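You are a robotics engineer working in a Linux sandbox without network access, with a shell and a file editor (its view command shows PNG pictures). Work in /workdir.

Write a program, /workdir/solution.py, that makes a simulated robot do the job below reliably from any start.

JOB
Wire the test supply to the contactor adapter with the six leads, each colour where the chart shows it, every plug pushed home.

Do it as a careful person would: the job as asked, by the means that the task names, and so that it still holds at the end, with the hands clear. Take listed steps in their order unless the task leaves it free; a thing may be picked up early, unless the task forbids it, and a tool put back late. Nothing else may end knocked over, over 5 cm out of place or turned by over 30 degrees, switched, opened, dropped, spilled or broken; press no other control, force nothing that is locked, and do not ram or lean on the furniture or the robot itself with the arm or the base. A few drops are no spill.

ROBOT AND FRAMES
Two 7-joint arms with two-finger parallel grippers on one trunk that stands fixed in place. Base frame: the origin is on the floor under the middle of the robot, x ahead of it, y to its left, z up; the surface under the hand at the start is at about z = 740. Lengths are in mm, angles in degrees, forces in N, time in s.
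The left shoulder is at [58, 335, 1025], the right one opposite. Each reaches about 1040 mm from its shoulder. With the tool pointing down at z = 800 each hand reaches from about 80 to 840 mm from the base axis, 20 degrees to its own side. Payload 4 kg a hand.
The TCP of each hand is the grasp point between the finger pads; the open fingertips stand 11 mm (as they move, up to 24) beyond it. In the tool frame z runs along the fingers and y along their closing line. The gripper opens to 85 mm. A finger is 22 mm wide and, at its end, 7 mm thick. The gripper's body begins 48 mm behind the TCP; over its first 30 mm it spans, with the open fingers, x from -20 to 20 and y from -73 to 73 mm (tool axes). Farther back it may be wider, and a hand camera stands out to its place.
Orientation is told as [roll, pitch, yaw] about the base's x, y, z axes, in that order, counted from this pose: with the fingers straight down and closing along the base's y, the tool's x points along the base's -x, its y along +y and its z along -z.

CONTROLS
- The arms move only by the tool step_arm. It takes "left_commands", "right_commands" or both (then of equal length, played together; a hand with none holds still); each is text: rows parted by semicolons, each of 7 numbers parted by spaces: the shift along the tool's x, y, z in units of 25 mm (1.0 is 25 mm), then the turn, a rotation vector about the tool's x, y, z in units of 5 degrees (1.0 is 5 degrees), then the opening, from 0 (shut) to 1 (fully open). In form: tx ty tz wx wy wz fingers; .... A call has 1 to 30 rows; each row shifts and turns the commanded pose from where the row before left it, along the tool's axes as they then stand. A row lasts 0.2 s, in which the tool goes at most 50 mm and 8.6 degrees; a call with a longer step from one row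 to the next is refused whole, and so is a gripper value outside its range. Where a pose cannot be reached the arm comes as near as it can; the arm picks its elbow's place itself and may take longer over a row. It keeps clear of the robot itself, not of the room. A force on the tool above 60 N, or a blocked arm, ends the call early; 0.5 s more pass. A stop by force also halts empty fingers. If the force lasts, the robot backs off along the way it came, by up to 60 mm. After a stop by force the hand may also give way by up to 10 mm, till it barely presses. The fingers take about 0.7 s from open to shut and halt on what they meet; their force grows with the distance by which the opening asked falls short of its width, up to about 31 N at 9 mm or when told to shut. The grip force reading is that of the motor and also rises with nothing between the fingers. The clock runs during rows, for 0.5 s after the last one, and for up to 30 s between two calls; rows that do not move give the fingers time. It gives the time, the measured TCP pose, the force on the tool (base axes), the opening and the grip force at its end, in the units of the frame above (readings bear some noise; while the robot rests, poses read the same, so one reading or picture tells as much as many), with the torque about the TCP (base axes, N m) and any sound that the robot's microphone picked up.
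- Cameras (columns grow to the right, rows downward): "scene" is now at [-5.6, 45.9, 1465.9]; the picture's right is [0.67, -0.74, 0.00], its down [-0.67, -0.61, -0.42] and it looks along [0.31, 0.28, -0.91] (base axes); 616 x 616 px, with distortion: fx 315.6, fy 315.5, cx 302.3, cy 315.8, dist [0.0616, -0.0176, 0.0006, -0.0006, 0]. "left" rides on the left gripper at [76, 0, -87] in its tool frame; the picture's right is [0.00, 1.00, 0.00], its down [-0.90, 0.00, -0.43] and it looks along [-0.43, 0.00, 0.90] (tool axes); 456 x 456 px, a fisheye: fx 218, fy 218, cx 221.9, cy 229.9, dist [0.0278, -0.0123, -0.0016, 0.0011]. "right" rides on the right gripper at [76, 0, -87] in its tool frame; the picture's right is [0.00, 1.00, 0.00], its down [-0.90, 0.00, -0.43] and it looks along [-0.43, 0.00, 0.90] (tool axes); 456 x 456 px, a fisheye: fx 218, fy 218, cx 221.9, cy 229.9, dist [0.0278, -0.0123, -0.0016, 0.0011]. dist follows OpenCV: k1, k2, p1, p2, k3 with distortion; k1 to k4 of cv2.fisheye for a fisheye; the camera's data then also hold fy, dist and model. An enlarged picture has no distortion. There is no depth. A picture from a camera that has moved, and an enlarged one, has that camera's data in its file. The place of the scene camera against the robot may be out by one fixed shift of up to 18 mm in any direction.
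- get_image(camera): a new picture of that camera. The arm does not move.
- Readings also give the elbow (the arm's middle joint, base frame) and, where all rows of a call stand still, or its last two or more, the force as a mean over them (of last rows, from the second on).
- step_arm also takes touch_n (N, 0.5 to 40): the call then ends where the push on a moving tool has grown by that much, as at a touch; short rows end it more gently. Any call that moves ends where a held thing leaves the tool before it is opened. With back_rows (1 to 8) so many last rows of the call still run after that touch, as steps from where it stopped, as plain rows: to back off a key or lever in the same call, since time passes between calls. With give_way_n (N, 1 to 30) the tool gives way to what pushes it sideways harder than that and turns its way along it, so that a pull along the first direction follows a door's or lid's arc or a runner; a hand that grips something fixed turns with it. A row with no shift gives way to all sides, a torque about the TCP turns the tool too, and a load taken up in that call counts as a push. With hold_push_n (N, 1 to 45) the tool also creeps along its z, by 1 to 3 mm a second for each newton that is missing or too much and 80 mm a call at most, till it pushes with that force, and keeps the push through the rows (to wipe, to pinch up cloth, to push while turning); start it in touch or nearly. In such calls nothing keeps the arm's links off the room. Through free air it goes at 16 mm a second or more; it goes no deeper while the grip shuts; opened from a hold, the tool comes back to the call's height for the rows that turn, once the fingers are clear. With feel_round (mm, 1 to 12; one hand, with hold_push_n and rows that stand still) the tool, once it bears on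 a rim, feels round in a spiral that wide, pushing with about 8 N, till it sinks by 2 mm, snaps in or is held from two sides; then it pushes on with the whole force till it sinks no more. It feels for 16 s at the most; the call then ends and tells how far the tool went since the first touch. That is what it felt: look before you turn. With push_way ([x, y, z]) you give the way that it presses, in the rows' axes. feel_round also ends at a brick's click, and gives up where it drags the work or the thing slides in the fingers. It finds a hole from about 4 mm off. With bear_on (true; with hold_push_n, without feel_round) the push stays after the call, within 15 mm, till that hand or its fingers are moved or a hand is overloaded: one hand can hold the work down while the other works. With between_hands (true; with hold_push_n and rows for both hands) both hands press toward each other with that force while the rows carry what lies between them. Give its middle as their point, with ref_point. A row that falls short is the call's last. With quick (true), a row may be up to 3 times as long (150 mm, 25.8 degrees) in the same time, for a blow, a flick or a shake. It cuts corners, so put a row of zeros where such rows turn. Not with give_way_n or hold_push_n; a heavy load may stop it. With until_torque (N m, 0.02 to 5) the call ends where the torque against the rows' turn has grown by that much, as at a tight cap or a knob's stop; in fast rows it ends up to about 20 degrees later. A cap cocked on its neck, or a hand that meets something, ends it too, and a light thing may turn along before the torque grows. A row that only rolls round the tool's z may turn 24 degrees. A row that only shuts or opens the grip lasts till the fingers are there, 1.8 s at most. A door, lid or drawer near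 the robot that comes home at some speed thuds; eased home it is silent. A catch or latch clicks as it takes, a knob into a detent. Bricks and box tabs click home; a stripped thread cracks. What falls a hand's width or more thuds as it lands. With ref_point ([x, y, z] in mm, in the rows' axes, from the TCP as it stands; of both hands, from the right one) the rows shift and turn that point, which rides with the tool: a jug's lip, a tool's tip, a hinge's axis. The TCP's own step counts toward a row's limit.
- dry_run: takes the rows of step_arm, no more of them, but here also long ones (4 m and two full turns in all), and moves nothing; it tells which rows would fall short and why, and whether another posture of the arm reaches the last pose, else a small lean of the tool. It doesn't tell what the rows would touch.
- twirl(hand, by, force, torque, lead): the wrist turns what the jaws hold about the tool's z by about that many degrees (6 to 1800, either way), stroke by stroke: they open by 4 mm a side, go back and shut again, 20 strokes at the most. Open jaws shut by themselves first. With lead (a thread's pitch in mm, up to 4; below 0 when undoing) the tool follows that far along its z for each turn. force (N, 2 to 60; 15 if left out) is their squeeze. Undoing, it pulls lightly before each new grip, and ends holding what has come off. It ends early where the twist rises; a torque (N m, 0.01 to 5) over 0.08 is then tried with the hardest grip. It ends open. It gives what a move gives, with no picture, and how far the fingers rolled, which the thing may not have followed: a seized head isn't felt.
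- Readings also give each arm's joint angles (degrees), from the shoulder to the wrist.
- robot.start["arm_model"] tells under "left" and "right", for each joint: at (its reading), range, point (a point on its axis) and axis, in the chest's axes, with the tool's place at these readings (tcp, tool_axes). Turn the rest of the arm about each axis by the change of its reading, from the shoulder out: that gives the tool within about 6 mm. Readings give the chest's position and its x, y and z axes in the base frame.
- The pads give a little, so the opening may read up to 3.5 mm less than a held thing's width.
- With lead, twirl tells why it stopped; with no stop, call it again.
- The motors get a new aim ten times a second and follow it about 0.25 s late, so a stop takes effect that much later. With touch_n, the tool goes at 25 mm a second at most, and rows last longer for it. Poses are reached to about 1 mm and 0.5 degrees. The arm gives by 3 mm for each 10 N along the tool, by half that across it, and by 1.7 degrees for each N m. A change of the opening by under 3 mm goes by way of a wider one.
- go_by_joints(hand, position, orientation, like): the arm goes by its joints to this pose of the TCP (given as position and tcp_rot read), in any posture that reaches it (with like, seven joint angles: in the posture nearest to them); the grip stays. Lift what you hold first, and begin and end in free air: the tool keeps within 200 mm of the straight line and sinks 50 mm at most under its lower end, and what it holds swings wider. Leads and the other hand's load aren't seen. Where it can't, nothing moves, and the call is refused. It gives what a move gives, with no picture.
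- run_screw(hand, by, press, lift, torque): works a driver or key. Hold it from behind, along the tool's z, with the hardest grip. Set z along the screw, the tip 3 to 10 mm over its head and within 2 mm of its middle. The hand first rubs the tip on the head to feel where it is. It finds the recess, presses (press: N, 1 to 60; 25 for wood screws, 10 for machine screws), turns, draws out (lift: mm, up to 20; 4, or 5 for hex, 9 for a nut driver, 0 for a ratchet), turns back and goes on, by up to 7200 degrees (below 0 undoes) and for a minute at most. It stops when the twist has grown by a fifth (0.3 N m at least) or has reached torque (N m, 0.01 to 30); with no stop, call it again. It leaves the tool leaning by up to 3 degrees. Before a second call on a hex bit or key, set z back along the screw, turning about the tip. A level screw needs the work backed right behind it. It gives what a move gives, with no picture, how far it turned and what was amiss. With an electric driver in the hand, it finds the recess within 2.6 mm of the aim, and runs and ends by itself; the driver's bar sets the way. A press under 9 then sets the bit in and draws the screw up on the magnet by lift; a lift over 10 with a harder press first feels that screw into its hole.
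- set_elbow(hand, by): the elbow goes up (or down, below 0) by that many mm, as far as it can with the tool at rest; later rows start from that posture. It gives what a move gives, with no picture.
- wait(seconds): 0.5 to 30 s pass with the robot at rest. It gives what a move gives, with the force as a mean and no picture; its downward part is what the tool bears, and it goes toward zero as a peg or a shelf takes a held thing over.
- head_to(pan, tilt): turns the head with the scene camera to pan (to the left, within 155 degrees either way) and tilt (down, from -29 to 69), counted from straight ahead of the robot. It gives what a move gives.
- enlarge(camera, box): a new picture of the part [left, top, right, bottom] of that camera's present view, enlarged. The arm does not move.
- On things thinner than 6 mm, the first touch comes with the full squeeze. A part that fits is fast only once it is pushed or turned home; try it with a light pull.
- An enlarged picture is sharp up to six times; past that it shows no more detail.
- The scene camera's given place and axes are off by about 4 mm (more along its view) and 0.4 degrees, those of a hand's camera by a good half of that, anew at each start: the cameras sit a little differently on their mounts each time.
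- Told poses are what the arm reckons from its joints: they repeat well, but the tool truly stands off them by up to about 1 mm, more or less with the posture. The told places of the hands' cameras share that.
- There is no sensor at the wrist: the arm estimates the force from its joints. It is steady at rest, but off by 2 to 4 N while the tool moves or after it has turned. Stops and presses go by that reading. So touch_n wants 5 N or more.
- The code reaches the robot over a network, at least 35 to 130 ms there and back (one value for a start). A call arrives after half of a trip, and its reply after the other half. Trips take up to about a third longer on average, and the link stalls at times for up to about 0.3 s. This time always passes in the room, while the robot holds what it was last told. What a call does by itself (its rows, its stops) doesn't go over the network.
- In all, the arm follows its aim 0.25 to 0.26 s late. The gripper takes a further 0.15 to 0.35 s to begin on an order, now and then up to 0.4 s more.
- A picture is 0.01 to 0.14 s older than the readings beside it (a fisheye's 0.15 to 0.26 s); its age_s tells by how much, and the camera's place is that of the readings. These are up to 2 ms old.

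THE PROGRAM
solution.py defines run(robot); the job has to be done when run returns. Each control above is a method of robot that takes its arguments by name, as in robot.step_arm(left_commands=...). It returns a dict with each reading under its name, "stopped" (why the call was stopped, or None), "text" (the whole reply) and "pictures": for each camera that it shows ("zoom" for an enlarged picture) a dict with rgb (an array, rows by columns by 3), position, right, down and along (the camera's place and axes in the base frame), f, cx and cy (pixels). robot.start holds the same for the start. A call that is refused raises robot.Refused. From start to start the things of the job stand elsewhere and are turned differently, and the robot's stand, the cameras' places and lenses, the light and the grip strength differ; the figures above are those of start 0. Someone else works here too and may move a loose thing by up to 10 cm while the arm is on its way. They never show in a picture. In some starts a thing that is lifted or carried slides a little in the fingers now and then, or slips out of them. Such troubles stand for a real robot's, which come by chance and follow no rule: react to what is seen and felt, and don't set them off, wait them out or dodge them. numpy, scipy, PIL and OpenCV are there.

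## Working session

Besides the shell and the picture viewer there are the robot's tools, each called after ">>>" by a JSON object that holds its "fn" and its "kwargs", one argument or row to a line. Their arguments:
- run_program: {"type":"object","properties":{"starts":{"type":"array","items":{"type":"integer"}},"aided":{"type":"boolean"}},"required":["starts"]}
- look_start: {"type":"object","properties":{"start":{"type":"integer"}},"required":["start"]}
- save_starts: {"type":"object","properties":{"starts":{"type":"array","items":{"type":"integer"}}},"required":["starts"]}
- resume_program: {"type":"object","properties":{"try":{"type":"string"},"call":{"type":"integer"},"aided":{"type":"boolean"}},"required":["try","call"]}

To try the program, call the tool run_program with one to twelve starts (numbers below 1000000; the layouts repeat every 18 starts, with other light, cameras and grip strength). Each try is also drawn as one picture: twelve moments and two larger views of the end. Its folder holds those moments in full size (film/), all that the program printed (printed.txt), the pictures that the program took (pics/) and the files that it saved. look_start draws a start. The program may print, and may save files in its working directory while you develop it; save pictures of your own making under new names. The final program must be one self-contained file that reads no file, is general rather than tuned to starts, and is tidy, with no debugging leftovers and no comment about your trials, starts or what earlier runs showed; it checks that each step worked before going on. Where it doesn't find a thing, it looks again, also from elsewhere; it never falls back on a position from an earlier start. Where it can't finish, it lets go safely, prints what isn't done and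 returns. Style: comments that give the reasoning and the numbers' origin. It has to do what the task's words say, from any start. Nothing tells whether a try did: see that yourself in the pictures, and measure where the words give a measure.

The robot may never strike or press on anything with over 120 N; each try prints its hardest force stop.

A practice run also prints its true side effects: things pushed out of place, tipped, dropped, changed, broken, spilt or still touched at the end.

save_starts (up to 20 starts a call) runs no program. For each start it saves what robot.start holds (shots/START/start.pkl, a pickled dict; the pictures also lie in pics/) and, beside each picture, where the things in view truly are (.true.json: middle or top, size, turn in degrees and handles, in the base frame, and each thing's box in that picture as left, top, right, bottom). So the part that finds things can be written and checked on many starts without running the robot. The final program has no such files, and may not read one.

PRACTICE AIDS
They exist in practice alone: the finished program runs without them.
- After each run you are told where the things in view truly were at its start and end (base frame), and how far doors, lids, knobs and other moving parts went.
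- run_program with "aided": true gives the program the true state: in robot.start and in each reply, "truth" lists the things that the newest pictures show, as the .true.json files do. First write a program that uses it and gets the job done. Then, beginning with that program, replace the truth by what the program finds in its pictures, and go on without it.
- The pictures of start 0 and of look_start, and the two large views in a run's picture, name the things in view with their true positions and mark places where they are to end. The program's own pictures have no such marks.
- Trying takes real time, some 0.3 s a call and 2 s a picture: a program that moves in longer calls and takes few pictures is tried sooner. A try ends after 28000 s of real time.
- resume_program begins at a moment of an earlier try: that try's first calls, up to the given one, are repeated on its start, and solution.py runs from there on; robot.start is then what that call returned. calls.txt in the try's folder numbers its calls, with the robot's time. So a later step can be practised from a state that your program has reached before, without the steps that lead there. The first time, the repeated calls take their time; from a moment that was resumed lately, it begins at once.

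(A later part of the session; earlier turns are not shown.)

```bash
cd /workdir && cat src/p7_job.py
```

```text
# --------------------------------------------------------------------------- the job

BOX = {"left": "supply", "right": "adapter"}


class Job:
    def __init__(self, robot):
        self.body = Body(robot)
        self.bench = self.wiring = self.station = self.approaches = None
        self.rests = {}
        self.filled = set()      # (hand, index) of the sockets that hold a plug
        self.lying = {}          # colour: its plugs as last seen on the table
        self.in_hand = {}        # hand: its upright plug in the tool frame

    def socket_of(self, hand, colour):
        return hand, self.wiring[hand].index(colour)

    # Looking around

    def survey(self):
        """Find the boxes, read the chart and plan where the hands will work."""
        body = self.body
        view, first_pan = body.lenses["scene"], body.reading["head pan, tilt"][0]
        for pan in (0, 40, -40, None):
            for guess in spot_panels(view)[:2]:
                self.choose_rests(guess.middle)
                self.rest(*HANDS)
                panels = find_panels(body.zoom("scene", guess.middle, 260), guess.middle)
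                if panels:
                    self.bench = Bench(panels)
                    self.wiring = read_chart(body.zoom("scene", self.bench.point(160, 0, 100), 260), self.bench)
                if self.wiring:
                    self.plan()
                    return
            if pan is not None:
                view = body.look_toward(first_pan + pan)
        raise Trouble("the boxes or the chart were not found")

    def plan(self):
        self.body.room_gap = lambda balls: self.bench.gap(balls, self.filled)
        self.choose_rests(self.bench.middle)
        self.station = choose_station(self.body.arms, self.bench)
        self.approaches = Approaches(self.body.arms, self.bench)

    def choose_rests(self, work):
        """At rest a hand is beside the work and so high that it hides nothing from the scene camera."""
        for hand, side in SIDE.items():
            aside = np.clip(side * work[1] + 440, 330, 700)
            self.rests[hand] = pose((420 - 0.35 * (aside - 330), side * aside, 1170), 0, 10)

    def find_lead(self, colour):
        """Look for a lead with the scene camera: where it was last seen, then all over the bench."""
        places = [self.bench.point(-190, left, -45) for left in (-10, -250, 230)]
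        if self.lying.get(colour):
            places.insert(0, self.lying[colour][0].middle)
        searches = [(place, TABLE_Z) for place in places] + [(self.bench.middle, SOCKET_Z)]
        searches += [(self.bench.point(back, left, -45), TABLE_Z)
                     for back, left in ((-150, 110), (-150, -130), (-150, 450), (-30, 330), (-30, -300))]
        found = []
        for place, height in searches:
            view = self.body.zoom("scene", place, 170)
            plugs = find_lying_plugs(view, colour, place, 200, height)
            found += [plug for plug in plugs if not any(known.covers(plug.middle) for known in found)]
            if len(plugs) == 2 or len(found) >= 2:
                return plugs if len(plugs) == 2 else found[:2]
        if not found:
            self.body.look_toward(heading_of(self.bench.middle))
            raise Trouble(f"the {colour} lead was not found")
        return found

    # Getting about

    def rest(self, *hands):
        """Take empty hands up and out of the way."""
        body = self.body
        for hand in sorted(hands, key=lambda h: -body.aim[h][2]):
            if np.abs(change_between(body.aim[hand], self.rests[hand])).max() < 4:
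                continue
            for last in (False, False, True):
                if body.aim[hand][2] < 900:      # among plugs and cables: back out along the fingers
                    self.withdraw(hand, 70)
                try:
                    body.reach(hand, self.rests[hand])
                    break
                except NoWay:
                    if last:
                        raise
                    self.withdraw(hand, 80)

    def withdraw(self, hand, distance):
        """Move a hand back from where it is, by the way that is freest."""
        body = self.body
        back, out = -tool_axes(body.aim[hand])[:, 2], unit(self.rests[hand][:3] - body.aim[hand][:3])
        goals = [shifted(body.aim[hand], distance * unit(way)) for way in (back + UP, UP, out + UP, out, out * [1, 1, 0])]
        costs = [body.cost_of([{hand: goal}]) + k for k, goal in enumerate(goals)]
        body.glide({hand: goals[np.argmin(costs)]})

    def travel(self, hand, goal, then=(), later=()):
        """Bring an empty hand to a pose; by way of a place above it if there is no direct way."""
        body = self.body
        try:
            body.reach(hand, goal, then, later)
        except NoWay:
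            halfway = change_between(goal, self.rests[hand]) / 2
            vias = [goal + halfway * [1, 1, 1, 0, 1], shifted(goal, 120 * UP), goal + halfway, self.rests[hand]]
            costs = [body.choose_posture(hand, via, [goal, *then], (), 150)[1] for via in vias]
            via = vias[np.argmin(costs)]
            body.reach(hand, via, [goal, *then] if min(costs) < STRAIN_LIMIT else (), later)
            body.reach(hand, goal, then, later)

    def move_both(self, *moves):
        """Straight moves of the hands with the lead between them.  An arm whose posture does not
        suit them changes it first, with its hand in place."""
        body = self.body
        if body.cost_of(moves) >= STRAIN_LIMIT:
            for hand in HANDS:
                body.reach(hand, body.aim[hand], [goals[hand] for goals in moves if hand in goals], stray=40)
            if body.cost_of(moves) >= STRAIN_LIMIT + 4:
                raise NoWay("the arms would come too near each other")
        for goals in moves:
            body.glide(goals, ease=0.5)

    # Poses at the sockets

    def over_socket(self, hand, colour, up, back=0.0, tilt=TILT):
        """The pose that holds an upright plug's tip `up` over its socket."""
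        socket, panel = self.socket_of(hand, colour), self.bench.panels[hand]
        heading = panel.heading + self.approaches.best(socket, self.filled)[1]
        return pose(panel.sockets[socket[1]] + (GRIP_AT + up) * UP - back * level(heading), heading, tilt)

    def spread(self, hand, colour):
        """Over the boxes, above the cables that are in, with the hands 210 mm apart.  The plugs lean
        toward the chart, so that the cable falls that way and leaves the sockets in front free."""
        over = {h: self.over_socket(h, colour, 125, 35, 15) for h in HANDS}
        missing = max(0, 210 - np.linalg.norm(over["left"][:3] - over["right"][:3]))
        return shifted(over[hand], SIDE[hand] * missing / 2 * self.bench.axes[1])

    def route(self, hand, colour, how):
        """The poses that lie ahead of a hand once it holds a plug so and the other hand has one too."""
        station = self.station
        swapped = station.at(hand) if how == FLAT else station.holding(hand, UPRIGHT)
        return [station.abreast(hand), swapped, station.abreast(hand), self.spread(hand, colour),
                self.over_socket(hand, colour, 35), self.over_socket(hand, colour, -25)]

    # Taking up a lead

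    def lift_off(self, hand, free_plug):
        """The pose that holds a flat plug with the cable nearly taut, straight over the other's tip."""
        place = self.station.holding(hand, FLAT)
        return shifted(place, free_plug.at(0) * [1, 1, 0] + (free_plug.middle[2] - 20) * UP - self.station.place)

    def lifting(self, hand, colour, free_plug):
        start = self.lift_off(hand, free_plug)
        return [start, shifted(start, 90 * UP), self.station.holding(hand, FLAT), *self.route(hand, colour, FLAT)]

    def choose_plug(self, plugs, hands):
        """The hand and plug for the easiest pick, with its pose and the lead's other plug."""
        options = []
        for hand, (plug, other) in itertools.product(hands, zip(plugs, plugs[::-1])):
            grip, gap = lying_grip(plug, self.body.room_gap)
            arm = self.body.arms[hand]
            strain = max(easiest(arm, p)[0] for p in (grip, shifted(grip, 130 * UP), self.lift_off(hand, other)))
            own_side = SIDE[hand] * (plug.middle - self.station.place) @ self.bench.axes[1]
            options.append((strain + 12 * plug.clutter + (max(0, 16 - gap) / 5) ** 2 - own_side / 150,
                            gap, hand, plug, grip, other))
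        _, gap, *choice = min(options, key=lambda option: option[0])
        if gap < -4:
            raise Trouble("there is no room for the hand beside the plugs")
        return choice

    def pick_up(self, colour):
        """Take a lead off the table by one plug and let the other hang at the station."""
        body = self.body
        self.rest(*HANDS)
        self.lying[colour] = self.find_lead(colour)
        hand, plug, grip, other = self.choose_plug(self.lying[colour], HANDS)
        body.opening[hand] = AJAR
        # The lead may be moved meanwhile, so the hand looks twice on its way down.
        for height, reach in ((130, 140), (45, 75)):
            self.travel(hand, shifted(grip, height * UP), [grip],
                        [shifted(grip, 110 * UP), *self.lifting(hand, colour, other)])
            plugs = find_lying_plugs(body.zoom(hand, plug.middle, reach), colour, plug.middle, reach,
                                     TABLE_Z if plug.middle[2] < SOCKET_Z else SOCKET_Z)
            if height == 45:
                other = next((p for p in plugs if not p.covers(plug.middle)), other)
                plugs = [p for p in plugs if p.covers(plug.middle) and p.axis @ plug.axis > 0.9]
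            if not plugs:
                raise Trouble(f"the {colour} plug is not where it was seen")
            _, plug, grip, second = self.choose_plug(plugs, [hand])
            other = other if second is plug else second
        body.count_from_here(hand)
        body.glide({hand: shifted(grip, 16 * UP)}, 0.4)
        if not body.glide({hand: grip}, 0.8, touch_n=8) and body.pose(hand)[2] > grip[2] + 3.5:
            raise Trouble(f"the fingers met something beside the {colour} plug")
        body.grip(hand, FLAT)
        body.nudge(hand, 110 * UP, 1.0, ease=0.5)
        start, free, holding, *ahead = self.lifting(hand, colour, other)
        body.reach(hand, start, [free, holding], ahead, stray=70)
        body.glide({hand: free}, 3.6)            # at 25 mm/s the plug stands up and leaves the table without a swing
        body.glide({hand: holding}, 3.2, ease=1)

    def pull_out(self, hand, colour):
        """Take a seated plug out again, so that its partner can hang at the station."""
        body, socket = self.body, self.socket_of(hand, colour)
        self.rest(*HANDS)
        body.opening[hand] = AJAR
        seat = self.over_socket(hand, colour, -PIN)
        self.travel(hand, self.over_socket(hand, colour, 70, 70), [seat],
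                    [self.station.holding(hand, UPRIGHT), *self.route(hand, colour, UPRIGHT)[2:]])
        self.sight_panel(hand)
        body.glide({hand: self.over_socket(hand, colour, 15, 30)}, 0.8)
        expected = self.bench.panels[hand].sockets[socket[1]] + (BODY_MIDDLE - PIN) * UP
        plug, merit = find_hanging_plug(body.zoom(hand, expected, 55), colour, expected, 15)
        self.filled.discard(socket)
        if merit < 0.35:
            raise Trouble(f"the {colour} plug is no longer in the {BOX[hand]}")
        body.count_from_here(hand)
        body.glide({hand: pose(plug.at(GRIP_AT), *seat[3:])}, 0.8)
        body.grip(hand, UPRIGHT)
        body.nudge(hand, 50 * UP, 1.2, rest=2)
        self.sight_held(hand, colour, fresh=True)

    def raise_lead(self, hand):
        """Bring the only hand that holds the lead to where the free plug hangs at the station."""
        body, goal = self.body, self.station.holding(hand, self.body.holds[hand])
        if np.abs(change_between(body.aim[hand], goal)).max() < 4:
            return
        self.rest(OTHER[hand])
        # Slowly, and feeling for a snag: the free plug may lie among the seated ones.
        high = shifted(goal, 60 * UP)
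        body.reach(hand, body.aim[hand], [high, goal], stray=40)
        if not body.glide({hand: high}, 5, touch_n=9):
            self.put_down(hand)
            raise Trouble("the lead snagged as it was raised")
        body.glide({hand: goal}, 2.2, ease=1)

    def put_down(self, hand):
        """Lay the lead on the table at the station and let go."""
        body = self.body
        if OTHER[hand] in body.holds:
            body.let_go(OTHER[hand])
        self.rest(OTHER[hand])
        low = self.station.at(hand, 60, TABLE_Z + 42 - self.station.place[2], 0)
        body.reach(hand, shifted(low, 170 * UP), [low], stray=60)
        body.glide({hand: low}, 1.5, ease=0.5)
        body.let_go(hand, 40)
        body.nudge(hand, 130 * UP, 1.0)

    # Taking a plug out of the air

    def sight_hanging(self, hand, colour, expected, reach):
        """Where to grip the hanging plug, or None."""
        for wider in (reach, 85):
            middle = expected + (BODY_MIDDLE - GRIP_AT) * UP
            plug, merit = find_hanging_plug(self.body.zoom(hand, middle, wider + 32), colour, middle, wider)
            if merit > 0.38:
                return plug.at(GRIP_AT)
        return None

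    def sight_held(self, hand, colour, fresh=False):
        """The plug in a hand as its camera sees it now, and that picture."""
        tcp, axes = self.body.tool(hand)
        if fresh:
            self.in_hand[hand] = Plug(GRIP + (BODY_MIDDLE - GRIP_AT) * UP @ axes, UP @ axes)
        expected = Plug(tcp + axes @ self.in_hand[hand].middle, axes @ (self.in_hand[hand].axis * [1, 0, 1]))
        view = self.body.zoom(hand, expected.at(24), 47)
        plug, merit = find_held_plug(view, colour, expected)
        if merit < 0.25:
            plug = expected
        self.in_hand[hand] = Plug((plug.middle - tcp) @ axes, plug.axis @ axes)
        return plug, view

    def check_grip(self, hand):
        """An upright plug must sit well in the pads and stand out far enough to go home."""
        plug, axes = self.in_hand[hand], tool_axes(pose((0, 0, 0), 0, TILT))
        ahead, _, above = axes @ (plug.at(GRIP_AT) - GRIP)
        if not (-11 < ahead < 8 and -7 < above < 6 and abs((axes @ plug.axis)[0]) < np.sin(np.radians(14))):
            self.body.holds[hand] = ASKEW

    def catch(self, hand, colour):
        """Take the plug that hangs in front of, or between, a hand's open fingers."""
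        body, seen = self.body, []
        for _ in range(8):
            expected = np.mean(seen[-4:], 0) if seen else self.station.place
            place = self.sight_hanging(hand, colour, expected, 25 if seen else 40)
            if place is None:
                self.put_down(OTHER[hand])
                raise Trouble(f"the free {colour} plug does not hang at the station")
            if seen and np.linalg.norm(place - body.pose(hand)[:3]) < 3.5:
                break
            seen.append(place)           # a swinging plug is awaited in the middle of its swing
            body.count_from_here(hand)
            body.glide({hand: pose(np.mean(seen[-4:], 0), self.station.headings[hand], TILT)}, 0.6, ease=0.5, rest=1)
        body.grip(hand, UPRIGHT)
        self.sight_held(hand, colour, fresh=True)
        self.check_grip(hand)

    def catch_free_plug(self, colour):
        (holder,) = self.body.holds
        hand = OTHER[holder]
        self.raise_lead(holder)
        self.body.set_fingers(hand, 55)
        self.travel(hand, self.station.watching(hand), [self.station.at(hand)], self.route(hand, colour, UPRIGHT))
        self.catch(hand, colour)

    def take_anew(self, hand, colour):
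        """Let a hand's plug hang from the other hand, and take it again upright."""
        body, station, other = self.body, self.station, OTHER[hand]
        moves = [{h: station.abreast(h) for h in HANDS}] if body.aim[hand][2] > body.aim[other][2] - 200 else []
        # A flat plug lies across the hand: its cable end has to come under the other hand.
        self.move_both(*moves, {other: station.holding(other, body.holds[other]),
                                hand: station.at(hand, 14 * (body.holds[hand] == FLAT))})
        body.let_go(hand, 36)
        self.catch(hand, colour)

    # Plugging in

    def sight_panel(self, hand):
        """Correct a panel's place with its hand's camera."""
        panel = self.bench.panels[hand]
        view = self.body.zoom(hand, panel.middle, 85)
        free = 6 - sum(owner == hand for owner, _ in self.filled)
        panel, rings = fit_panel(view, panel, 19)
        if rings < 0.5 * free:
            raise Trouble(f"the {BOX[hand]}'s sockets are not where they were seen")
        self.bench.panels[hand] = panel

    def line_up(self, hand, colour):
        """Bring the plug upright with its tip 4 mm over the socket; gives the tip's height."""
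        body, index = self.body, self.socket_of(hand, colour)[1]
        for look in range(4):
            plug, view = self.sight_held(hand, colour)
            self.check_grip(hand)
            if body.holds[hand] != UPRIGHT:
                raise Trouble(f"the {colour} plug slid in the {hand} hand")
            panel, rings = fit_panel(view, self.bench.panels[hand], 3)
            if look and rings > 0.6:
                self.bench.panels[hand] = panel
            goal = body.pose(hand)
            lean = np.degrees(np.arcsin(plug.axis @ level(goal[3])))
            if abs(lean) > 4:            # a picture gives the lean to about 2.5 degrees
                goal[4] = np.clip(goal[4] + lean, TILT - 8, TILT + 8)
            tip = tcp_of(goal) + tool_axes(goal) @ self.in_hand[hand].at(0)
            miss = self.bench.panels[hand].sockets[index] + 4 * UP - tip
            goal = shifted(goal, miss)
            body.count_from_here(hand)
            body.glide({hand: goal}, 0.2 + np.linalg.norm(miss) / 70, rest=1)
            if np.linalg.norm(miss) < 2:
                break
        return 4 + body.pose(hand)[2] - goal[2]

    def press(self, hand, depth):
        """Tell the hand to go down, then take the load off; tells whether a plug snapped home.

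        The leaning hand gives by 0.55 mm for each newton, so going 10 mm too far presses with 18 N.
        """
        body, before = self.body, len(self.body.sounds)
        slack = body.aim[hand][2] - body.pose(hand)[2]
        body.nudge(hand, -depth * UP, depth / 20)
        body.nudge(hand, (body.pose(hand)[2] + slack - body.aim[hand][2]) * UP)
        return any("snap" in sound for sound in body.sounds[before:])

    def plug_in(self, hand, colour):
        body = self.body
        for _ in range(3):
            height = self.line_up(hand, colour)
            rim, before = body.pose(hand)[2] - height, len(body.sounds)

            def depth():
                return rim - body.pose(hand)[2]

            def home():
                return any("snap" in sound for sound in body.sounds[before:])

            # The first 8 mm take 3 N; a pin that missed the hole stays on the rim.
            self.press(hand, height + 6)
            if depth() < 2.8:
                body.play({hand: np.zeros((3, 6))}, hold_push_n=14, feel_round=4,
                          push_way=(-UP @ body.told[hand][1]).tolist())
                body.count_from_here(hand)
                body.check_holds()
            if depth() >= 2.8:
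                break
            body.nudge(hand, 10 * UP, rest=1)
        else:
            raise Trouble(f"the {colour} plug did not enter the {BOX[hand]}")
        for attempt in range(4):
            if attempt and not home():
                # A plug held askew stops short; set free, it stands up straight in its socket.
                body.let_go(hand)
                body.grip(hand, UPRIGHT)
            if not home():
                self.press(hand, np.clip(PIN - depth(), 0, PIN) + 10 + attempt)      # the last 6 mm take 10 N
        if not home():
            raise Trouble(f"the {colour} plug did not snap home in the {BOX[hand]}")
        body.let_go(hand)
        self.filled.add(self.socket_of(hand, colour))
        body.nudge(hand, -45 * tool_axes(body.aim[hand])[:, 2], 0.6)

    def connect(self, colour):
        """Seat the two upright plugs, one after the other."""
        body = self.body
        moves = [{hand: self.spread(hand, colour) for hand in HANDS}]
        if abs(body.aim["left"][2] - body.aim["right"][2]) > 200:
            moves.insert(0, {hand: self.station.abreast(hand) for hand in HANDS})
        self.move_both(*moves)
        for hand in HANDS[::-1]:
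            self.sight_panel(hand)
            body.reach(hand, self.over_socket(hand, colour, 35), [self.over_socket(hand, colour, -25)], stray=30)
            self.plug_in(hand, colour)
            self.rest(hand)

    def wire(self, colour):
        """Take one lead from wherever it is to both its sockets, going back a step after a mishap."""
        body, mishaps = self.body, 0
        for _ in range(40):
            seated = [hand for hand in HANDS if self.socket_of(hand, colour) in self.filled]
            unready = [hand for hand, how in body.holds.items() if how != UPRIGHT]
            try:
                if len(seated) == 2:
                    return
                if seated and body.holds:
                    self.lay_aside(OTHER[seated[0]])
                elif seated:
                    self.pull_out(seated[0], colour)
                elif not body.holds:
                    self.pick_up(colour)
                elif len(body.holds) == 1:
                    self.catch_free_plug(colour)
                elif unready:
                    self.take_anew(min(unready, key=lambda hand: body.aim[hand][2]), colour)
                else:
                    self.connect(colour)
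            except Trouble as trouble:
                print(f"{colour} lead: {trouble}")
                mishaps += 1
                if mishaps == 10:
                    break
        raise Trouble(f"the {colour} lead could not be wired")
```

```bash
cd /workdir && cat src/p3_view.py src/p4_box.py
```

```text
# --------------------------------------------------------------------------- pictures

class View:
    """A picture with its camera: maps between pixels and the base frame."""

    def __init__(self, picture):
        self.rgb = picture["rgb"]
        self.place = np.array(picture["position"], float)
        self.axes = np.column_stack([picture["right"], picture["down"], picture["along"]])
        self.focal = np.array([picture["f"], picture.get("fy", picture["f"])])
        self.centre = np.array([picture["cx"], picture["cy"]])
        self.lens, self.dist = picture.get("model"), picture.get("dist")

    def pixels(self, points):
        c = (np.asarray(points, float) - self.place) @ self.axes
        x, y, z = c[..., 0], c[..., 1], c[..., 2]
        k = self.dist
        if self.lens == "fisheye":
            r = np.hypot(x, y) + 1e-9
            t = np.arctan2(r, z)
            scale = t * (1 + k[0] * t ** 2 + k[1] * t ** 4 + k[2] * t ** 6 + k[3] * t ** 8) / r
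            x, y = x * scale, y * scale
        else:
            x, y = x / np.maximum(z, 1e-3), y / np.maximum(z, 1e-3)
            if k is not None:
                r2 = np.minimum(x * x + y * y, 4.0)      # the polynomial folds back beyond the corners
                scale = 1 + k[0] * r2 + k[1] * r2 ** 2 + k[4] * r2 ** 3
                x, y = (x * scale + 2 * k[2] * x * y + k[3] * (r2 + 2 * x * x),
                        y * scale + k[2] * (r2 + 2 * y * y) + 2 * k[3] * x * y)
        return np.stack([x, y], -1) * self.focal + self.centre

    def shows(self, points, margin=2):
        uv = self.pixels(points)
        return ((uv > margin) & (uv < np.array(self.rgb.shape[1::-1]) - 1 - margin)).all(-1)

    def sample(self, points, image=None):
        """The colour (or that of another image of the same size) at points of the base frame."""
        image = self.rgb.astype(np.float32) if image is None else image
        uv = self.pixels(points).astype(np.float32)
        flat = uv.reshape(-1, 2)
        padded = np.zeros((-(-len(flat) // 1024) * 1024, 2), np.float32)     # remap wants a modest 2-D map
        padded[:len(flat)] = flat
        found = cv2.remap(image, padded.reshape(-1, 1024, 2), None, cv2.INTER_LINEAR,
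                          borderMode=cv2.BORDER_REPLICATE)
        return found.reshape(len(padded), -1)[:len(flat)].reshape(*uv.shape[:-1], *image.shape[2:])

    def log_colours(self, blur=0.8):
        """Logarithms of the colours: their differences do not depend on light or colour cast."""
        return np.log(cv2.GaussianBlur(self.rgb.astype(np.float32), (0, 0), blur) + 12)

    def scale_at(self, point):
        """Pixels per mm."""
        return self.focal[0] / ((point - self.place) @ self.axes[:, 2])


def level_grid(centre, reach, step):
    """Points of a level square about a centre, as an array of rows and columns."""
    offsets = np.arange(-reach, reach + step / 2, step)
    x, y = np.meshgrid(offsets, offsets)
    return np.stack([x, y, np.zeros_like(x)], -1) + centre


def peaks(score, apart, count):
    """(row, column) of the highest spots of a map that lie some cells apart."""
    score, found = score.astype(float), []
    for _ in range(count):
        r, c = np.unravel_index(score.argmax(), score.shape)
        found.append((r, c))
        score[max(0, r - apart):r + apart + 1, max(0, c - apart):c + apart + 1] = -np.inf
    return found


def moved(image, by):
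    """The image sampled at each pixel plus an offset (columns, rows)."""
    return cv2.warpAffine(image, np.float32([[1, 0, -by[0]], [0, 1, -by[1]]]), image.shape[1::-1],
                          borderMode=cv2.BORDER_REPLICATE)


def edge_lines(view, points, tangents):
    """Where points of an outline lie in a picture, and the unit vectors across the outline there."""
    uv = view.pixels(points)
    along = unit(view.pixels(points + 0.1 * tangents) - uv)
    return uv, along[:, ::-1] * [1, -1]


def fit_outline(view, outline, spread, reaches, dark_left=False):
    """Pull a model's outline onto the edges of a picture.

    outline(changes) gives points and tangents; `spread` is how large each change is likely to
    be, and `reaches` how far (mm) edges are sought in each round; with dark_left only those count
    that are darker left of the tangent.  Gives the changes and the share of the outline on edges.
    """
    image = cv2.GaussianBlur(view.rgb.astype(np.float32), (0, 0), 0.8)
    spread = np.array(spread, float)
    changes = np.zeros(len(spread))
    scale = view.scale_at(outline(changes)[0].mean(0))
    for reach in reaches:
        uv, across = edge_lines(view, *outline(changes))
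        span = max(2.0, reach * scale)
        steps = np.arange(-np.ceil(span) - 2, np.ceil(span) + 2.1, 0.5)
        spots = uv[:, None] + steps[:, None] * across[:, None]
        profile = np.mean([cv2.remap(image, np.float32(spots + k * across[:, None, ::-1] * [1, -1]), None,
                                     cv2.INTER_LINEAR, borderMode=cv2.BORDER_REPLICATE) for k in (-1, 0, 1)], 0)
        slope = profile[:, 4:] - profile[:, :-4]
        slope = np.linalg.norm(np.minimum(slope, 0) if dark_left else slope, axis=2)
        slope /= profile.mean((1, 2))[:, None] + 20
        before, here, after, steps = slope[:, :-2], slope[:, 1:-1], slope[:, 2:], steps[3:-3]
        merit = np.tanh(here / 0.25) * np.exp(-(steps / span) ** 2) * (here > before) * (here >= after)
        pick = np.arange(len(uv)), merit.argmax(1)
        before, here, after = before[pick], here[pick], after[pick]
        offset = steps[pick[1]] + 0.25 * np.clip((after - before) / (2 * here - before - after + 1e-9), -1, 1)
        edges = uv + offset[:, None] * across
        clear = np.tanh(here / 0.15) ** 2 * (merit[pick] > 0) * view.shows(outline(changes)[0])

        def misses(c):
            return np.sum((view.pixels(outline(c)[0]) - edges) * across, 1)

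        slopes = np.column_stack([misses(changes + 0.01 * c) + offset for c in np.diag(spread)]) * 100
        step = np.zeros(len(spread))
        for tolerance in (span, span / 2, span / 3, span / 3):
            # Edges are good to about half a pixel; far-off ones belong to something else.
            weight = clear / (1 + ((slopes @ step - offset) / tolerance) ** 2) ** 2 / 0.5 ** 2
            step = np.linalg.solve(slopes.T * weight @ slopes + np.eye(len(spread)),
                                   slopes.T * weight @ offset - changes / spread)
        changes += step * spread
    return changes, np.mean(clear * (np.abs(misses(changes)) < max(1.0, 0.25 * scale)))


def mount_error(view, tcp, axes):
    """How far (tool frame) a hand's camera truly sits from its told place, judged by where it
    sees its own fully open pads; zeros if they do not show clearly."""
    points, tangents = [], []
    for side in (1, -1):
        # A pad's outline against the room: its far edge, its end and its rounded near corner.
        corners = np.array([(-11, 42.7, -26), (-11, 42.7, 11), (9, 42.7, 11), (9, 49.2, 11)])
        for a, b in zip(corners * [1, side, 1], corners[1:] * [1, side, 1]):
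            points += list(np.linspace(a, b, 14)[3:-3])
            tangents += [side * unit(a - b)] * 8
    points, tangents = tcp + np.array(points) @ axes.T, np.array(tangents) @ axes.T
    inward = unit(np.cross(tangents, points - view.place))
    errors = np.array(list(itertools.product(np.arange(-9, 9.1, 1.5), repeat=3)))
    spots = points - (errors @ axes.T)[:, None]
    light = view.log_colours().mean(2)
    contrast = np.tanh(view.sample(spots - inward, light) - view.sample(spots + inward, light))
    rough = errors[contrast.mean(1).argmax()]
    change, support = fit_outline(view, lambda c: (points - axes @ (rough + c), tangents), (2, 2, 2),
                                  (1.5, 1.0, 1.0), dark_left=True)
    return (rough + change) * (support > 0.6)


# --------------------------------------------------------------------------- boxes and chart

# Both boxes are 220 x 100 x 45 with two rows of three sockets, each in a black ring.
SOCKET_Z = TABLE_Z + 45.0
RING_INNER, RING_OUTER = 5.0, 8.5
# (toward the chart, to the left) from the middle of a box's sockets, in the chart's reading order
SOCKET_GRID = np.array([(back, left) for back in (25.0, -25.0) for left in (42.0, 0.0, -42.0)])


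class Panel:
    """One box's field of sockets; its heading points from the front of the bench to the chart."""

    def __init__(self, middle, heading):
        self.middle, self.heading = np.array(middle, float), heading
        self.axes = np.array([level(heading), level(heading + 90), UP])
        self.sockets = self.middle + SOCKET_GRID @ self.axes[:2]

    def point(self, back, left, up=0.0):
        return self.middle + np.array([back, left, up]) @ self.axes

    def local(self, points):
        return (points - self.middle) @ self.axes.T


def block_gap(points, radii, low, high):
    """The gap between balls and a block with these corners; below 0 where they overlap."""
    beyond = np.maximum(np.array(low) - points, points - np.array(high))
    return (np.linalg.norm(beyond.clip(0), axis=-1) + beyond.max(-1).clip(None, 0) - radii).min(-1)


class Bench(Panel):
    """Both boxes, in a frame midway between them.  The left hand serves the supply, the right one
    the adapter."""

    def __init__(self, panels):
        super().__init__(np.mean([p.middle for p in panels], 0), np.mean([p.heading for p in panels]))
        self.panels = dict(zip(HANDS, panels))
        # The chart stands behind the boxes and leans back by 22 degrees.
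        self.chart_foot = self.point(105, 0, -45)
        self.chart_up = unit(UP + 0.4 * self.axes[0])

    def gap(self, balls, filled=()):
        """The gap between balls and the table, boxes, contactor, chart and the plugs in `filled`."""
        points, radii = balls[..., :3], balls[..., 3]
        supply, adapter = (self.panels[hand].local(points) for hand in HANDS)
        chart = (points - self.chart_foot) @ np.column_stack(
            [np.cross(self.axes[1], self.chart_up), self.axes[1], self.chart_up])
        gaps = [(points[..., 2] - radii - TABLE_Z).min(-1),
                block_gap(supply, radii, (-50, -67, -45), (50, 153, 0)),
                block_gap(adapter, radii, (-50, -153, -45), (50, 67, 0)),
                block_gap(adapter, radii, (-39, -144, 0), (39, -92, 50)),          # contactor
                block_gap(adapter, radii, (-22, -144, 0), (22, -92, 74)),          # its cap
                block_gap(chart, radii, (0, -1500, 0), (300, 1500, 330))]          # other charts stand in line
        return np.min(gaps + [self.plug_gap(balls, *socket) for socket in filled], 0)

    def plug_gap(self, balls, hand, index):
        """The gap to a seated plug with the stiff first piece of its cable."""
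        socket = self.panels[hand].sockets[index]
        return gap_between(balls, np.vstack([rod(socket + 6 * UP, socket + 30 * UP, 7, 4),
                                             rod(socket + 40 * UP, socket + 64 * UP, 3, 5)]))


def match_panels(response, grid, count, spare=0):
    """The best places for the socket pattern in a map of how socket-like each spot is.

    A place scores as its worst socket, after leaving out `spare` that may be hidden.
    """
    step = grid[0, 1, 0] - grid[0, 0, 0]
    headings = np.arange(-90, 90, 3.0)
    best, best_heading = np.full(response.shape, -np.inf), np.zeros(response.shape)
    for heading in headings:
        spots = np.sort([moved(response, s[:2] / step) for s in Panel(np.zeros(3), heading).sockets], 0)
        score = 0.7 * spots[spare] + 0.3 * spots.mean(0)
        best_heading[score > best] = heading
        best = np.maximum(best, score)
    return [(best[r, c], Panel(grid[r, c], best_heading[r, c])) for r, c in peaks(best, int(75 / step), count)]


def spot_panels(view):
    """Likely places of a panel in a wide picture, where a socket is only a dark dot."""
    grid = level_grid([600, 0, SOCKET_Z], 720, 3.0)[:, 90:-60]
    light = view.sample(grid, view.log_colours(0.3)).mean(2)
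    dot = cv2.GaussianBlur(light, (0, 0), 1.0)
    around = [moved(dot, 6 * level(a)[:2]) for a in np.arange(0, 360, 45.0)]
    response = np.where(view.shows(grid), np.sort(around, 0)[2] - dot, 0)
    return [panel for _, panel in match_panels(np.tanh(response / 0.3).astype(np.float32), grid, 6)]


def ring_likeness(view, grid):
    """How well the socket's ring pattern fits at each spot of a level grid (a correlation, up to 1)."""
    step = grid[0, 1, 0] - grid[0, 0, 0]
    half = int(round(11 / step))
    r = np.linalg.norm(level_grid(np.zeros(3), half * step, step), axis=2)

    def inside(radius):
        return np.clip((radius - r) / (1.5 * step) + 0.5, 0, 1)

    pattern = 1 - inside(RING_OUTER) + 0.8 * (inside(RING_INNER) - inside(2.3))
    light = view.sample(grid).mean(2)
    light = cv2.copyMakeBorder(light, half, half, half, half, cv2.BORDER_REPLICATE)
    fit = cv2.matchTemplate(light, pattern.astype(np.float32), cv2.TM_CCOEFF_NORMED)
    return np.where(view.shows(grid), fit, 0).astype(np.float32)


def find_panels(view, near):
    """The supply's and the adapter's panel in an enlarged picture, or None."""
    grid = level_grid(near, 260, 1.0)
    likeness = ring_likeness(view, grid)
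    found = match_panels(cv2.dilate(likeness, np.ones((3, 3))), grid, 2)
    if min(score for score, _ in found) < 0.45:
        return None
    a, b = (panel for _, panel in found)
    if not 130 < np.linalg.norm(a.middle - b.middle) < 260:
        return None
    panels = []
    for panel in (a, b):
        # The robot stands in front of the bench, so "toward the chart" is away from it.
        panel = Panel(panel.middle, wrapped(panel.heading + 180 * (level(panel.heading) @ panel.middle < 0)))
        rings = []
        for socket in panel.sockets:
            patch = level_grid(socket, 15, 0.5)
            rings.append(patch[tuple(peaks(ring_likeness(view, patch), 9, 1)[0])])
        offsets = panel.local(np.array(rings))[:, :2]
        twist = np.angle(np.sum((offsets @ [1, 1j]) * (SOCKET_GRID @ [1, -1j])), deg=True)
        panels.append(Panel(np.mean(rings, 0), panel.heading + twist))
    return sorted(panels, key=lambda panel: -panel.middle @ panels[0].axes[1])


def fit_panel(view, panel, reach):
    """A panel as a hand's camera sees it, from the rings that show within `reach` of where they
    should; gives it with the number of rings' worth of outline that was found.

    Its height is left free, so that the error in the camera's place goes wholly into the result
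    and cancels against that in a plug seen by the same camera.
    """
    seen = view.shows(panel.sockets, 10)
    if not seen.any():
        return panel, 0.0
    shifts = level_grid(np.zeros(3), reach + 12, 1.0)
    score = sum(cv2.GaussianBlur(ring_likeness(view, shifts + socket).clip(0) ** 2, (0, 0), 1.0)
                for socket in panel.sockets[seen])
    start = panel.middle + shifts[12:-12, 12:-12][tuple(peaks(score[12:-12, 12:-12], 1, 1)[0])]
    ways = np.array([*panel.axes[:2], unit(panel.sockets[seen].mean(0) - view.place)])
    spokes = level(np.arange(0, 360, 12.0))

    def changed(changes):
        return Panel(start + changes[:3] @ ways, panel.heading + changes[3])

    def rings(changes):
        points = changed(changes).sockets[seen, None] + np.vstack([RING_OUTER * spokes, RING_INNER * spokes])
        return points.reshape(-1, 3), np.tile(np.cross(UP, np.vstack([spokes, -spokes])), (seen.sum(), 1))

    changes, support = fit_outline(view, rings, (2, 2, 4, 1), (1.6, 1.2, 0.7, 0.4), dark_left=True)
    return changed(changes), support * seen.sum()
```

```bash
cd /workdir && cat src/p5_plug.py
```

```text
# --------------------------------------------------------------------------- plugs

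# Each lead's colour as log(red / green), log(blue / green) and the log of its brightness
# against the light surfaces around it.
COLOURS = {"red": (0.88, -0.08, -0.65), "green": (-0.72, -0.49, -0.55), "blue": (-0.39, 0.49, -0.5),
           "brown": (0.28, -0.24, -0.7), "grey": (-0.04, 0.02, -0.3), "black": (-0.02, 0.0, -1.3)}
TABLE_TINT = (-0.14, -0.10)
# Along a plug from its tip: the pin ends at 14, the 13 mm thick body at 48, the sleeve at 58.
PIN, BODY_MIDDLE, PLUG_LENGTH, BODY_RADIUS = 14.0, 31.0, 58.0, 6.5


def _plug_outline():
    """Rows of (distance from the tip, radius, angle round the axis, taper).  Angles 0 and 180 are
    the flanks; points at other angles lie on the rim of an end face."""
    rows = []
    for angle in (0, 180):
        rows += [(s, 1.8, angle, 0) for s in (3, 6, 9)]
        rows += [(s, BODY_RADIUS, angle, 0) for s in np.linspace(17, 44, 16)]
        rows += [(s, 5.0 + (48 - s) / 2, angle, -0.5) for s in (46, 47)]
        rows += [(s, 2.7 + (58 - s) * 0.11, angle, -0.11) for s in (50.5, 52.5, 54.5, 56.5)]
    rows += [(PIN, 5.2, -angle, 0) for angle in np.linspace(35, 145, 9)]
    rows += [(-0.3, 0.9, -angle, 0) for angle in (75, 90, 105)]
    rows += [(48, 5.0, angle, 0) for angle in (25, 31, 149, 155)]
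    rows += [(PLUG_LENGTH, 2.7, angle, 0) for angle in (32, 148)]
    return np.array(rows, float)


PLUG_OUTLINE = _plug_outline()
ON_RIM = PLUG_OUTLINE[:, 2] % 180 != 0
# (distance from the tip, distance from the axis) of spots that show the plug's colour, and that do not
PLUG_INSIDE = np.array([(17, 3.5), (23, 4), (33, 3), (44, 3.5), (51, 1.5), (56, 0.5)])
PLUG_OUTSIDE = np.array([(9, 4), (19, 8.5), (31, 8.5), (43, 8.5), (52, 5.5), (58, 4.5)])


class Plug:
    """The middle of a plug's body, and its axis from the pin toward the cable."""

    def __init__(self, middle, axis):
        self.middle, self.axis = np.array(middle, float), unit(axis)

    def at(self, from_tip):
        return self.middle + np.multiply.outer(np.subtract(from_tip, BODY_MIDDLE), self.axis)

    def covers(self, point):
        return np.linalg.norm(self.at(np.arange(PIN, PLUG_LENGTH)) - point, axis=1).min() < 10

    def seen_from(self, eye):
        """The line of sight, the way across the plug in the picture, and the way through it that
        points toward the cable in the picture."""
        sight = unit(self.middle - eye)
        across = unit(np.cross(self.axis, sight))
        return sight, across, np.cross(self.axis, across) * np.copysign(1, sight @ self.axis)

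    def outline(self, eye):
        _, across, through = self.seen_from(eye)
        s, radius, angle, taper = (column[:, None] for column in PLUG_OUTLINE.T)
        centres = self.at(s[:, 0])
        through = through * np.sign(((centres - eye) @ self.axis) * ((self.middle - eye) @ self.axis))[:, None]
        cos, sin = np.cos(np.radians(angle)), np.sin(np.radians(angle))
        outward = cos * across + sin * through
        return centres + radius * outward, np.where(ON_RIM[:, None], cos * through - sin * across,
                                                    self.axis + taper * outward)


def tints(log_colours, light):
    """Colours in the terms of COLOURS."""
    red, green, blue = np.moveaxis(log_colours, -1, 0)
    return np.stack([red - green, blue - green, (red + green + blue) / 3 - light], -1)


def unlikeness(tint, colour):
    """How far tints are from a lead's colour; shade and gloss vary a tint by about 1 on this scale."""
    wanted = np.array(COLOURS[colour])
    hue, strength = unit(wanted[:2]), np.linalg.norm(wanted[:2])
    off = tint - wanted
    return np.sqrt((off[..., :2] @ hue / (0.08 + 0.3 * strength)) ** 2
                   + (off[..., :2] @ [-hue[1], hue[0]] / (0.08 + 0.1 * strength)) ** 2 + (off[..., 2] / 0.55) ** 2)


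def off_table(tint, table):
    """How sure it is (0 to 1) that tints are neither the table's nor a shadow on it."""
    apart = np.maximum(np.linalg.norm((tint - table)[..., :2], axis=-1) / 0.06, (table[2] - tint[..., 2]) / 0.6)
    return 1 - 1 / (1 + apart ** 4)


def likeness(tint, colour, table=None):
    """How sure it is (0 to 1) that tints are a lead's."""
    alike = 1 / (1 + (unlikeness(tint, colour) / 1.8) ** 4)
    return np.float32(alike if table is None else alike * off_table(tint, table))


def match_plug(view, colour, guesses, reach, shown=None, table=None):
    """Slide each guess across the picture by up to `reach` to where its outline and colour fit
    best; gives (score, plug), the best first."""
    shown = np.ones(len(ON_RIM), bool) if shown is None else shown
    scale = view.scale_at(np.mean([guess.middle for guess in guesses], 0))
    shrink = min(1.0, 1.6 / scale)                   # 1.6 pixels a mm are enough here
    image = cv2.resize(view.log_colours(0.5 * scale), None, fx=shrink, fy=shrink)
    tint = tints(image, np.percentile(image.mean(2), 75))
    alike = cv2.blur(likeness(tint, colour, table), (3, 3))
    down, right = np.gradient(np.float32(tint * [2, 2, 1]), axis=(0, 1))
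    edges = [np.tanh(np.linalg.norm(np.cos(a) * right + np.sin(a) * down, axis=2) / 0.06).astype(np.float32)
             for a in np.arange(8) * np.pi / 8]
    edges = [edges[k] - 0.5 * edges[k - 4] for k in range(8)]        # an edge the other way speaks against it
    half = int(reach * scale * shrink)

    def window(chart, uv):
        return cv2.getRectSubPix(chart, (2 * half + 1,) * 2, tuple((uv + 0.5) * shrink - 0.5))

    found = []
    for guess in guesses:
        uv, across = edge_lines(view, *guess.outline(view.place))
        ways = np.round(np.arctan2(across[:, 1], across[:, 0]) / (np.pi / 8)).astype(int) % 8
        flank = np.array([1, -1])[:, None, None] * guess.seen_from(view.place)[1]
        inside, outside = (view.pixels(guess.at(spots[:, 0]) + spots[:, 1:] * flank).reshape(-1, 2)
                           for spots in (PLUG_INSIDE, PLUG_OUTSIDE))
        score = (np.mean([window(edges[k], p) for k, p in zip(ways[shown], uv[shown])], 0).clip(0)
                 * np.mean([window(alike, p) for p in inside], 0)
                 * (1 - 0.6 * np.mean([window(alike, p) for p in outside], 0)))
        row, column = np.unravel_index(score.argmax(), score.shape)
        slide = view.axes[:, :2] @ [column - half, row - half] / (shrink * view.scale_at(guess.middle))
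        found.append((score[row, column], Plug(guess.middle + slide, guess.axis)))
    return sorted(found, key=lambda f: -f[0])


def fit_plug(view, matches, ways, leans, shown=None):
    """Refine matches and give the best with its merit, 1 for a flawless one.

    `ways` and `leans` are the likely changes of a plug's middle and of its axis.
    """
    shown = np.ones(len(ON_RIM), bool) if shown is None else shown
    fits = []
    for score, plug in matches:
        def changed(changes):
            return Plug(plug.middle + changes[:len(ways)] @ ways, plug.axis + changes[len(ways):] @ leans)

        changes, support = fit_outline(view, lambda c: [part[shown] for part in changed(c).outline(view.place)],
                                       np.ones(len(ways) + len(leans)), (1.5, 1.0, 0.6, 0.4))
        fits.append((changed(changes), support * np.sqrt(score)))
    return max(fits, key=lambda fit: fit[1])


def find_hanging_plug(view, colour, expected, reach):
    """A plug that hangs pin down within `reach` of a point."""
    sight, across, through = Plug(expected, UP).seen_from(view.place)
    far = np.linalg.norm(expected - view.place)
    guesses = [Plug(expected + deeper * sight, UP + lean * across)
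               for deeper in np.arange(-reach, reach + 1, 0.05 * far) for lean in np.arange(-0.3, 0.31, 0.06)]
    matches = match_plug(view, colour, guesses, reach)[:4]
    sight = unit(matches[0][1].middle - view.place)
    return fit_plug(view, matches, np.array([2 * across, 2 * UP, 8 * sight]), 0.05 * np.array([across, through]))


def find_held_plug(view, colour, expected):
    """The plug between a hand's pads, which keep its axis square to their closing line."""
    sight, across, through = expected.seen_from(view.place)
    # The plug dents the pads, so its flanks do not show where they touch.
    shown = ON_RIM | (np.abs(PLUG_OUTLINE[:, 0] - 35) > 10)
    guesses = [Plug(expected.middle + deeper * sight, expected.axis) for deeper in np.arange(-18, 16, 3.0)]
    return fit_plug(view, match_plug(view, colour, guesses, 14, shown)[:3],
                    np.array([2 * across, 2 * expected.axis, 4 * sight]),
                    np.array([0.005 * across, 0.1 * through]), shown)


def table_map(view, middle, reach):
    """A level grid about a point, its tints and the table's tint, which is the most common one."""
    grid = level_grid(middle, reach, 1.0)
    colours = view.sample(grid, view.log_colours(0.7 * view.scale_at(middle)))
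    tint = tints(colours, np.percentile(colours.mean(2), 75))
    some = tint[::5, ::5][view.shows(grid[::5, ::5]) & (tint[::5, ::5, 2] > -0.5)]
    # The boxes' grey can fill as much of a picture as the table, but is less green.
    greenish = some[np.abs(some[:, :2] - TABLE_TINT).max(1) < 0.08]
    return grid, tint, np.median(greenish, 0) if len(greenish) else np.array([*TABLE_TINT, 0])


def find_lying_plugs(view, colour, near, reach, height=TABLE_Z):
    """The plugs of one lead that lie within `reach` of a point, the clearest first (two at most).

    Each carries `clutter`: the share of the fingers' room beside it that something else takes up.
    """
    grid, tint, table = table_map(view, np.array([*near[:2], height + BODY_RADIUS]), reach)
    thick = cv2.blur(likeness(tint, colour, table) * view.shows(grid, 8), (9, 9))
    slim = thick - cv2.blur(thick, (41, 41))
    colours = view.log_colours()
    light = np.percentile(view.sample(grid[::5, ::5], colours).mean(2), 75)
    found = []
    for spot in peaks(slim, 14, 8):
        if slim[spot] < 0.3 or any(merit > 0.6 and plug.covers(grid[spot]) for merit, plug in found):
            continue
        guesses = [Plug(grid[spot], level(heading)) for heading in np.arange(0, 360, 7.5)]
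        matches = match_plug(view, colour, guesses, 16, table=table)[:2]
        if matches[0][0] < 0.2:
            continue
        # A plug rests a little askew where it lies on a cable.
        plug, merit = fit_plug(view, matches, np.diag([2, 2, 0.7]),
                               np.array([0.06 * np.cross(UP, matches[0][1].axis), 0.03 * UP]))
        own = np.median(tints(view.sample(plug.at(np.arange(18, 45)), colours), light), 0)
        if merit > 0.35 and min(COLOURS, key=lambda name: unlikeness(own, name)) == colour:
            beside = np.outer(np.r_[-21:-9, 10:22], np.cross(UP, plug.axis))[:, None] + plug.at(np.arange(18, 45, 2))
            plug.clutter = off_table(tints(view.sample(beside, colours), light), table).mean()
            found.append((merit, plug))
    found = [plug for _, plug in sorted(found, key=lambda f: -f[0])]
    return found[:1] + [plug for plug in found[1:] if not found[0].covers(plug.middle)][:1]


def read_chart(view, bench):
    """The colour of each socket's disc on the chart, {hand: six colours}, or None.

    The chart shows both boxes from above, so its two rows of six discs are the two rows of sockets.
    """
    flat = level_grid(np.zeros(3), 280, 1.0)[130:-130]
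    grid = bench.chart_foot - flat[..., :1] * bench.axes[1] + (150 - flat[..., 1:2]) * bench.chart_up
    colours = view.sample(grid, view.log_colours())
    spokes = level(np.arange(0, 360, 15.0))[:, :2]
    # A disc is about 30 mm across; its lettering and its wire spoil the contrast on a few spokes.
    discs = np.max([np.sort([(moved(colours, (radius + 2.5) * spoke) - moved(colours, (radius - 2) * spoke)).mean(2)
                             for spoke in spokes], 0)[4] for radius in (13, 14.5, 16)], 0)
    spots = np.array(peaks(discs, 30, 12))
    if discs[tuple(spots.T)].min() < 0.08:
        return None
    rows = spots[spots[:, 0].argsort()].reshape(2, 6, 2)
    rows = np.take_along_axis(rows, rows[..., 1:].argsort(1), 1)
    if np.ptp(rows[..., 0], axis=1).max() > 50 or np.ptp(rows[0, :, 1] - rows[1, :, 1]) > 30:
        return None
    wiring = {}
    for hand, box in zip(HANDS, (rows[:, :3], rows[:, 3:])):
        seen = []
        for spot in box.reshape(-1, 2):
            ink, paper = (np.median(colours[tuple(np.clip(np.round(spot + radius * spokes).astype(int), 0,
                                                          np.array(discs.shape) - 1).T)], 0) for radius in (11.5, 20))
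            seen.append(tints(ink - paper, 0))
        cost = np.array([[unlikeness(tint, colour) for colour in COLOURS] for tint in seen])
        pairs = optimize.linear_sum_assignment(cost)       # each box takes each colour once
        if cost[pairs].max() > 3:
            return None
        wiring[hand] = [list(COLOURS)[i] for i in pairs[1]]
    return wiring
```

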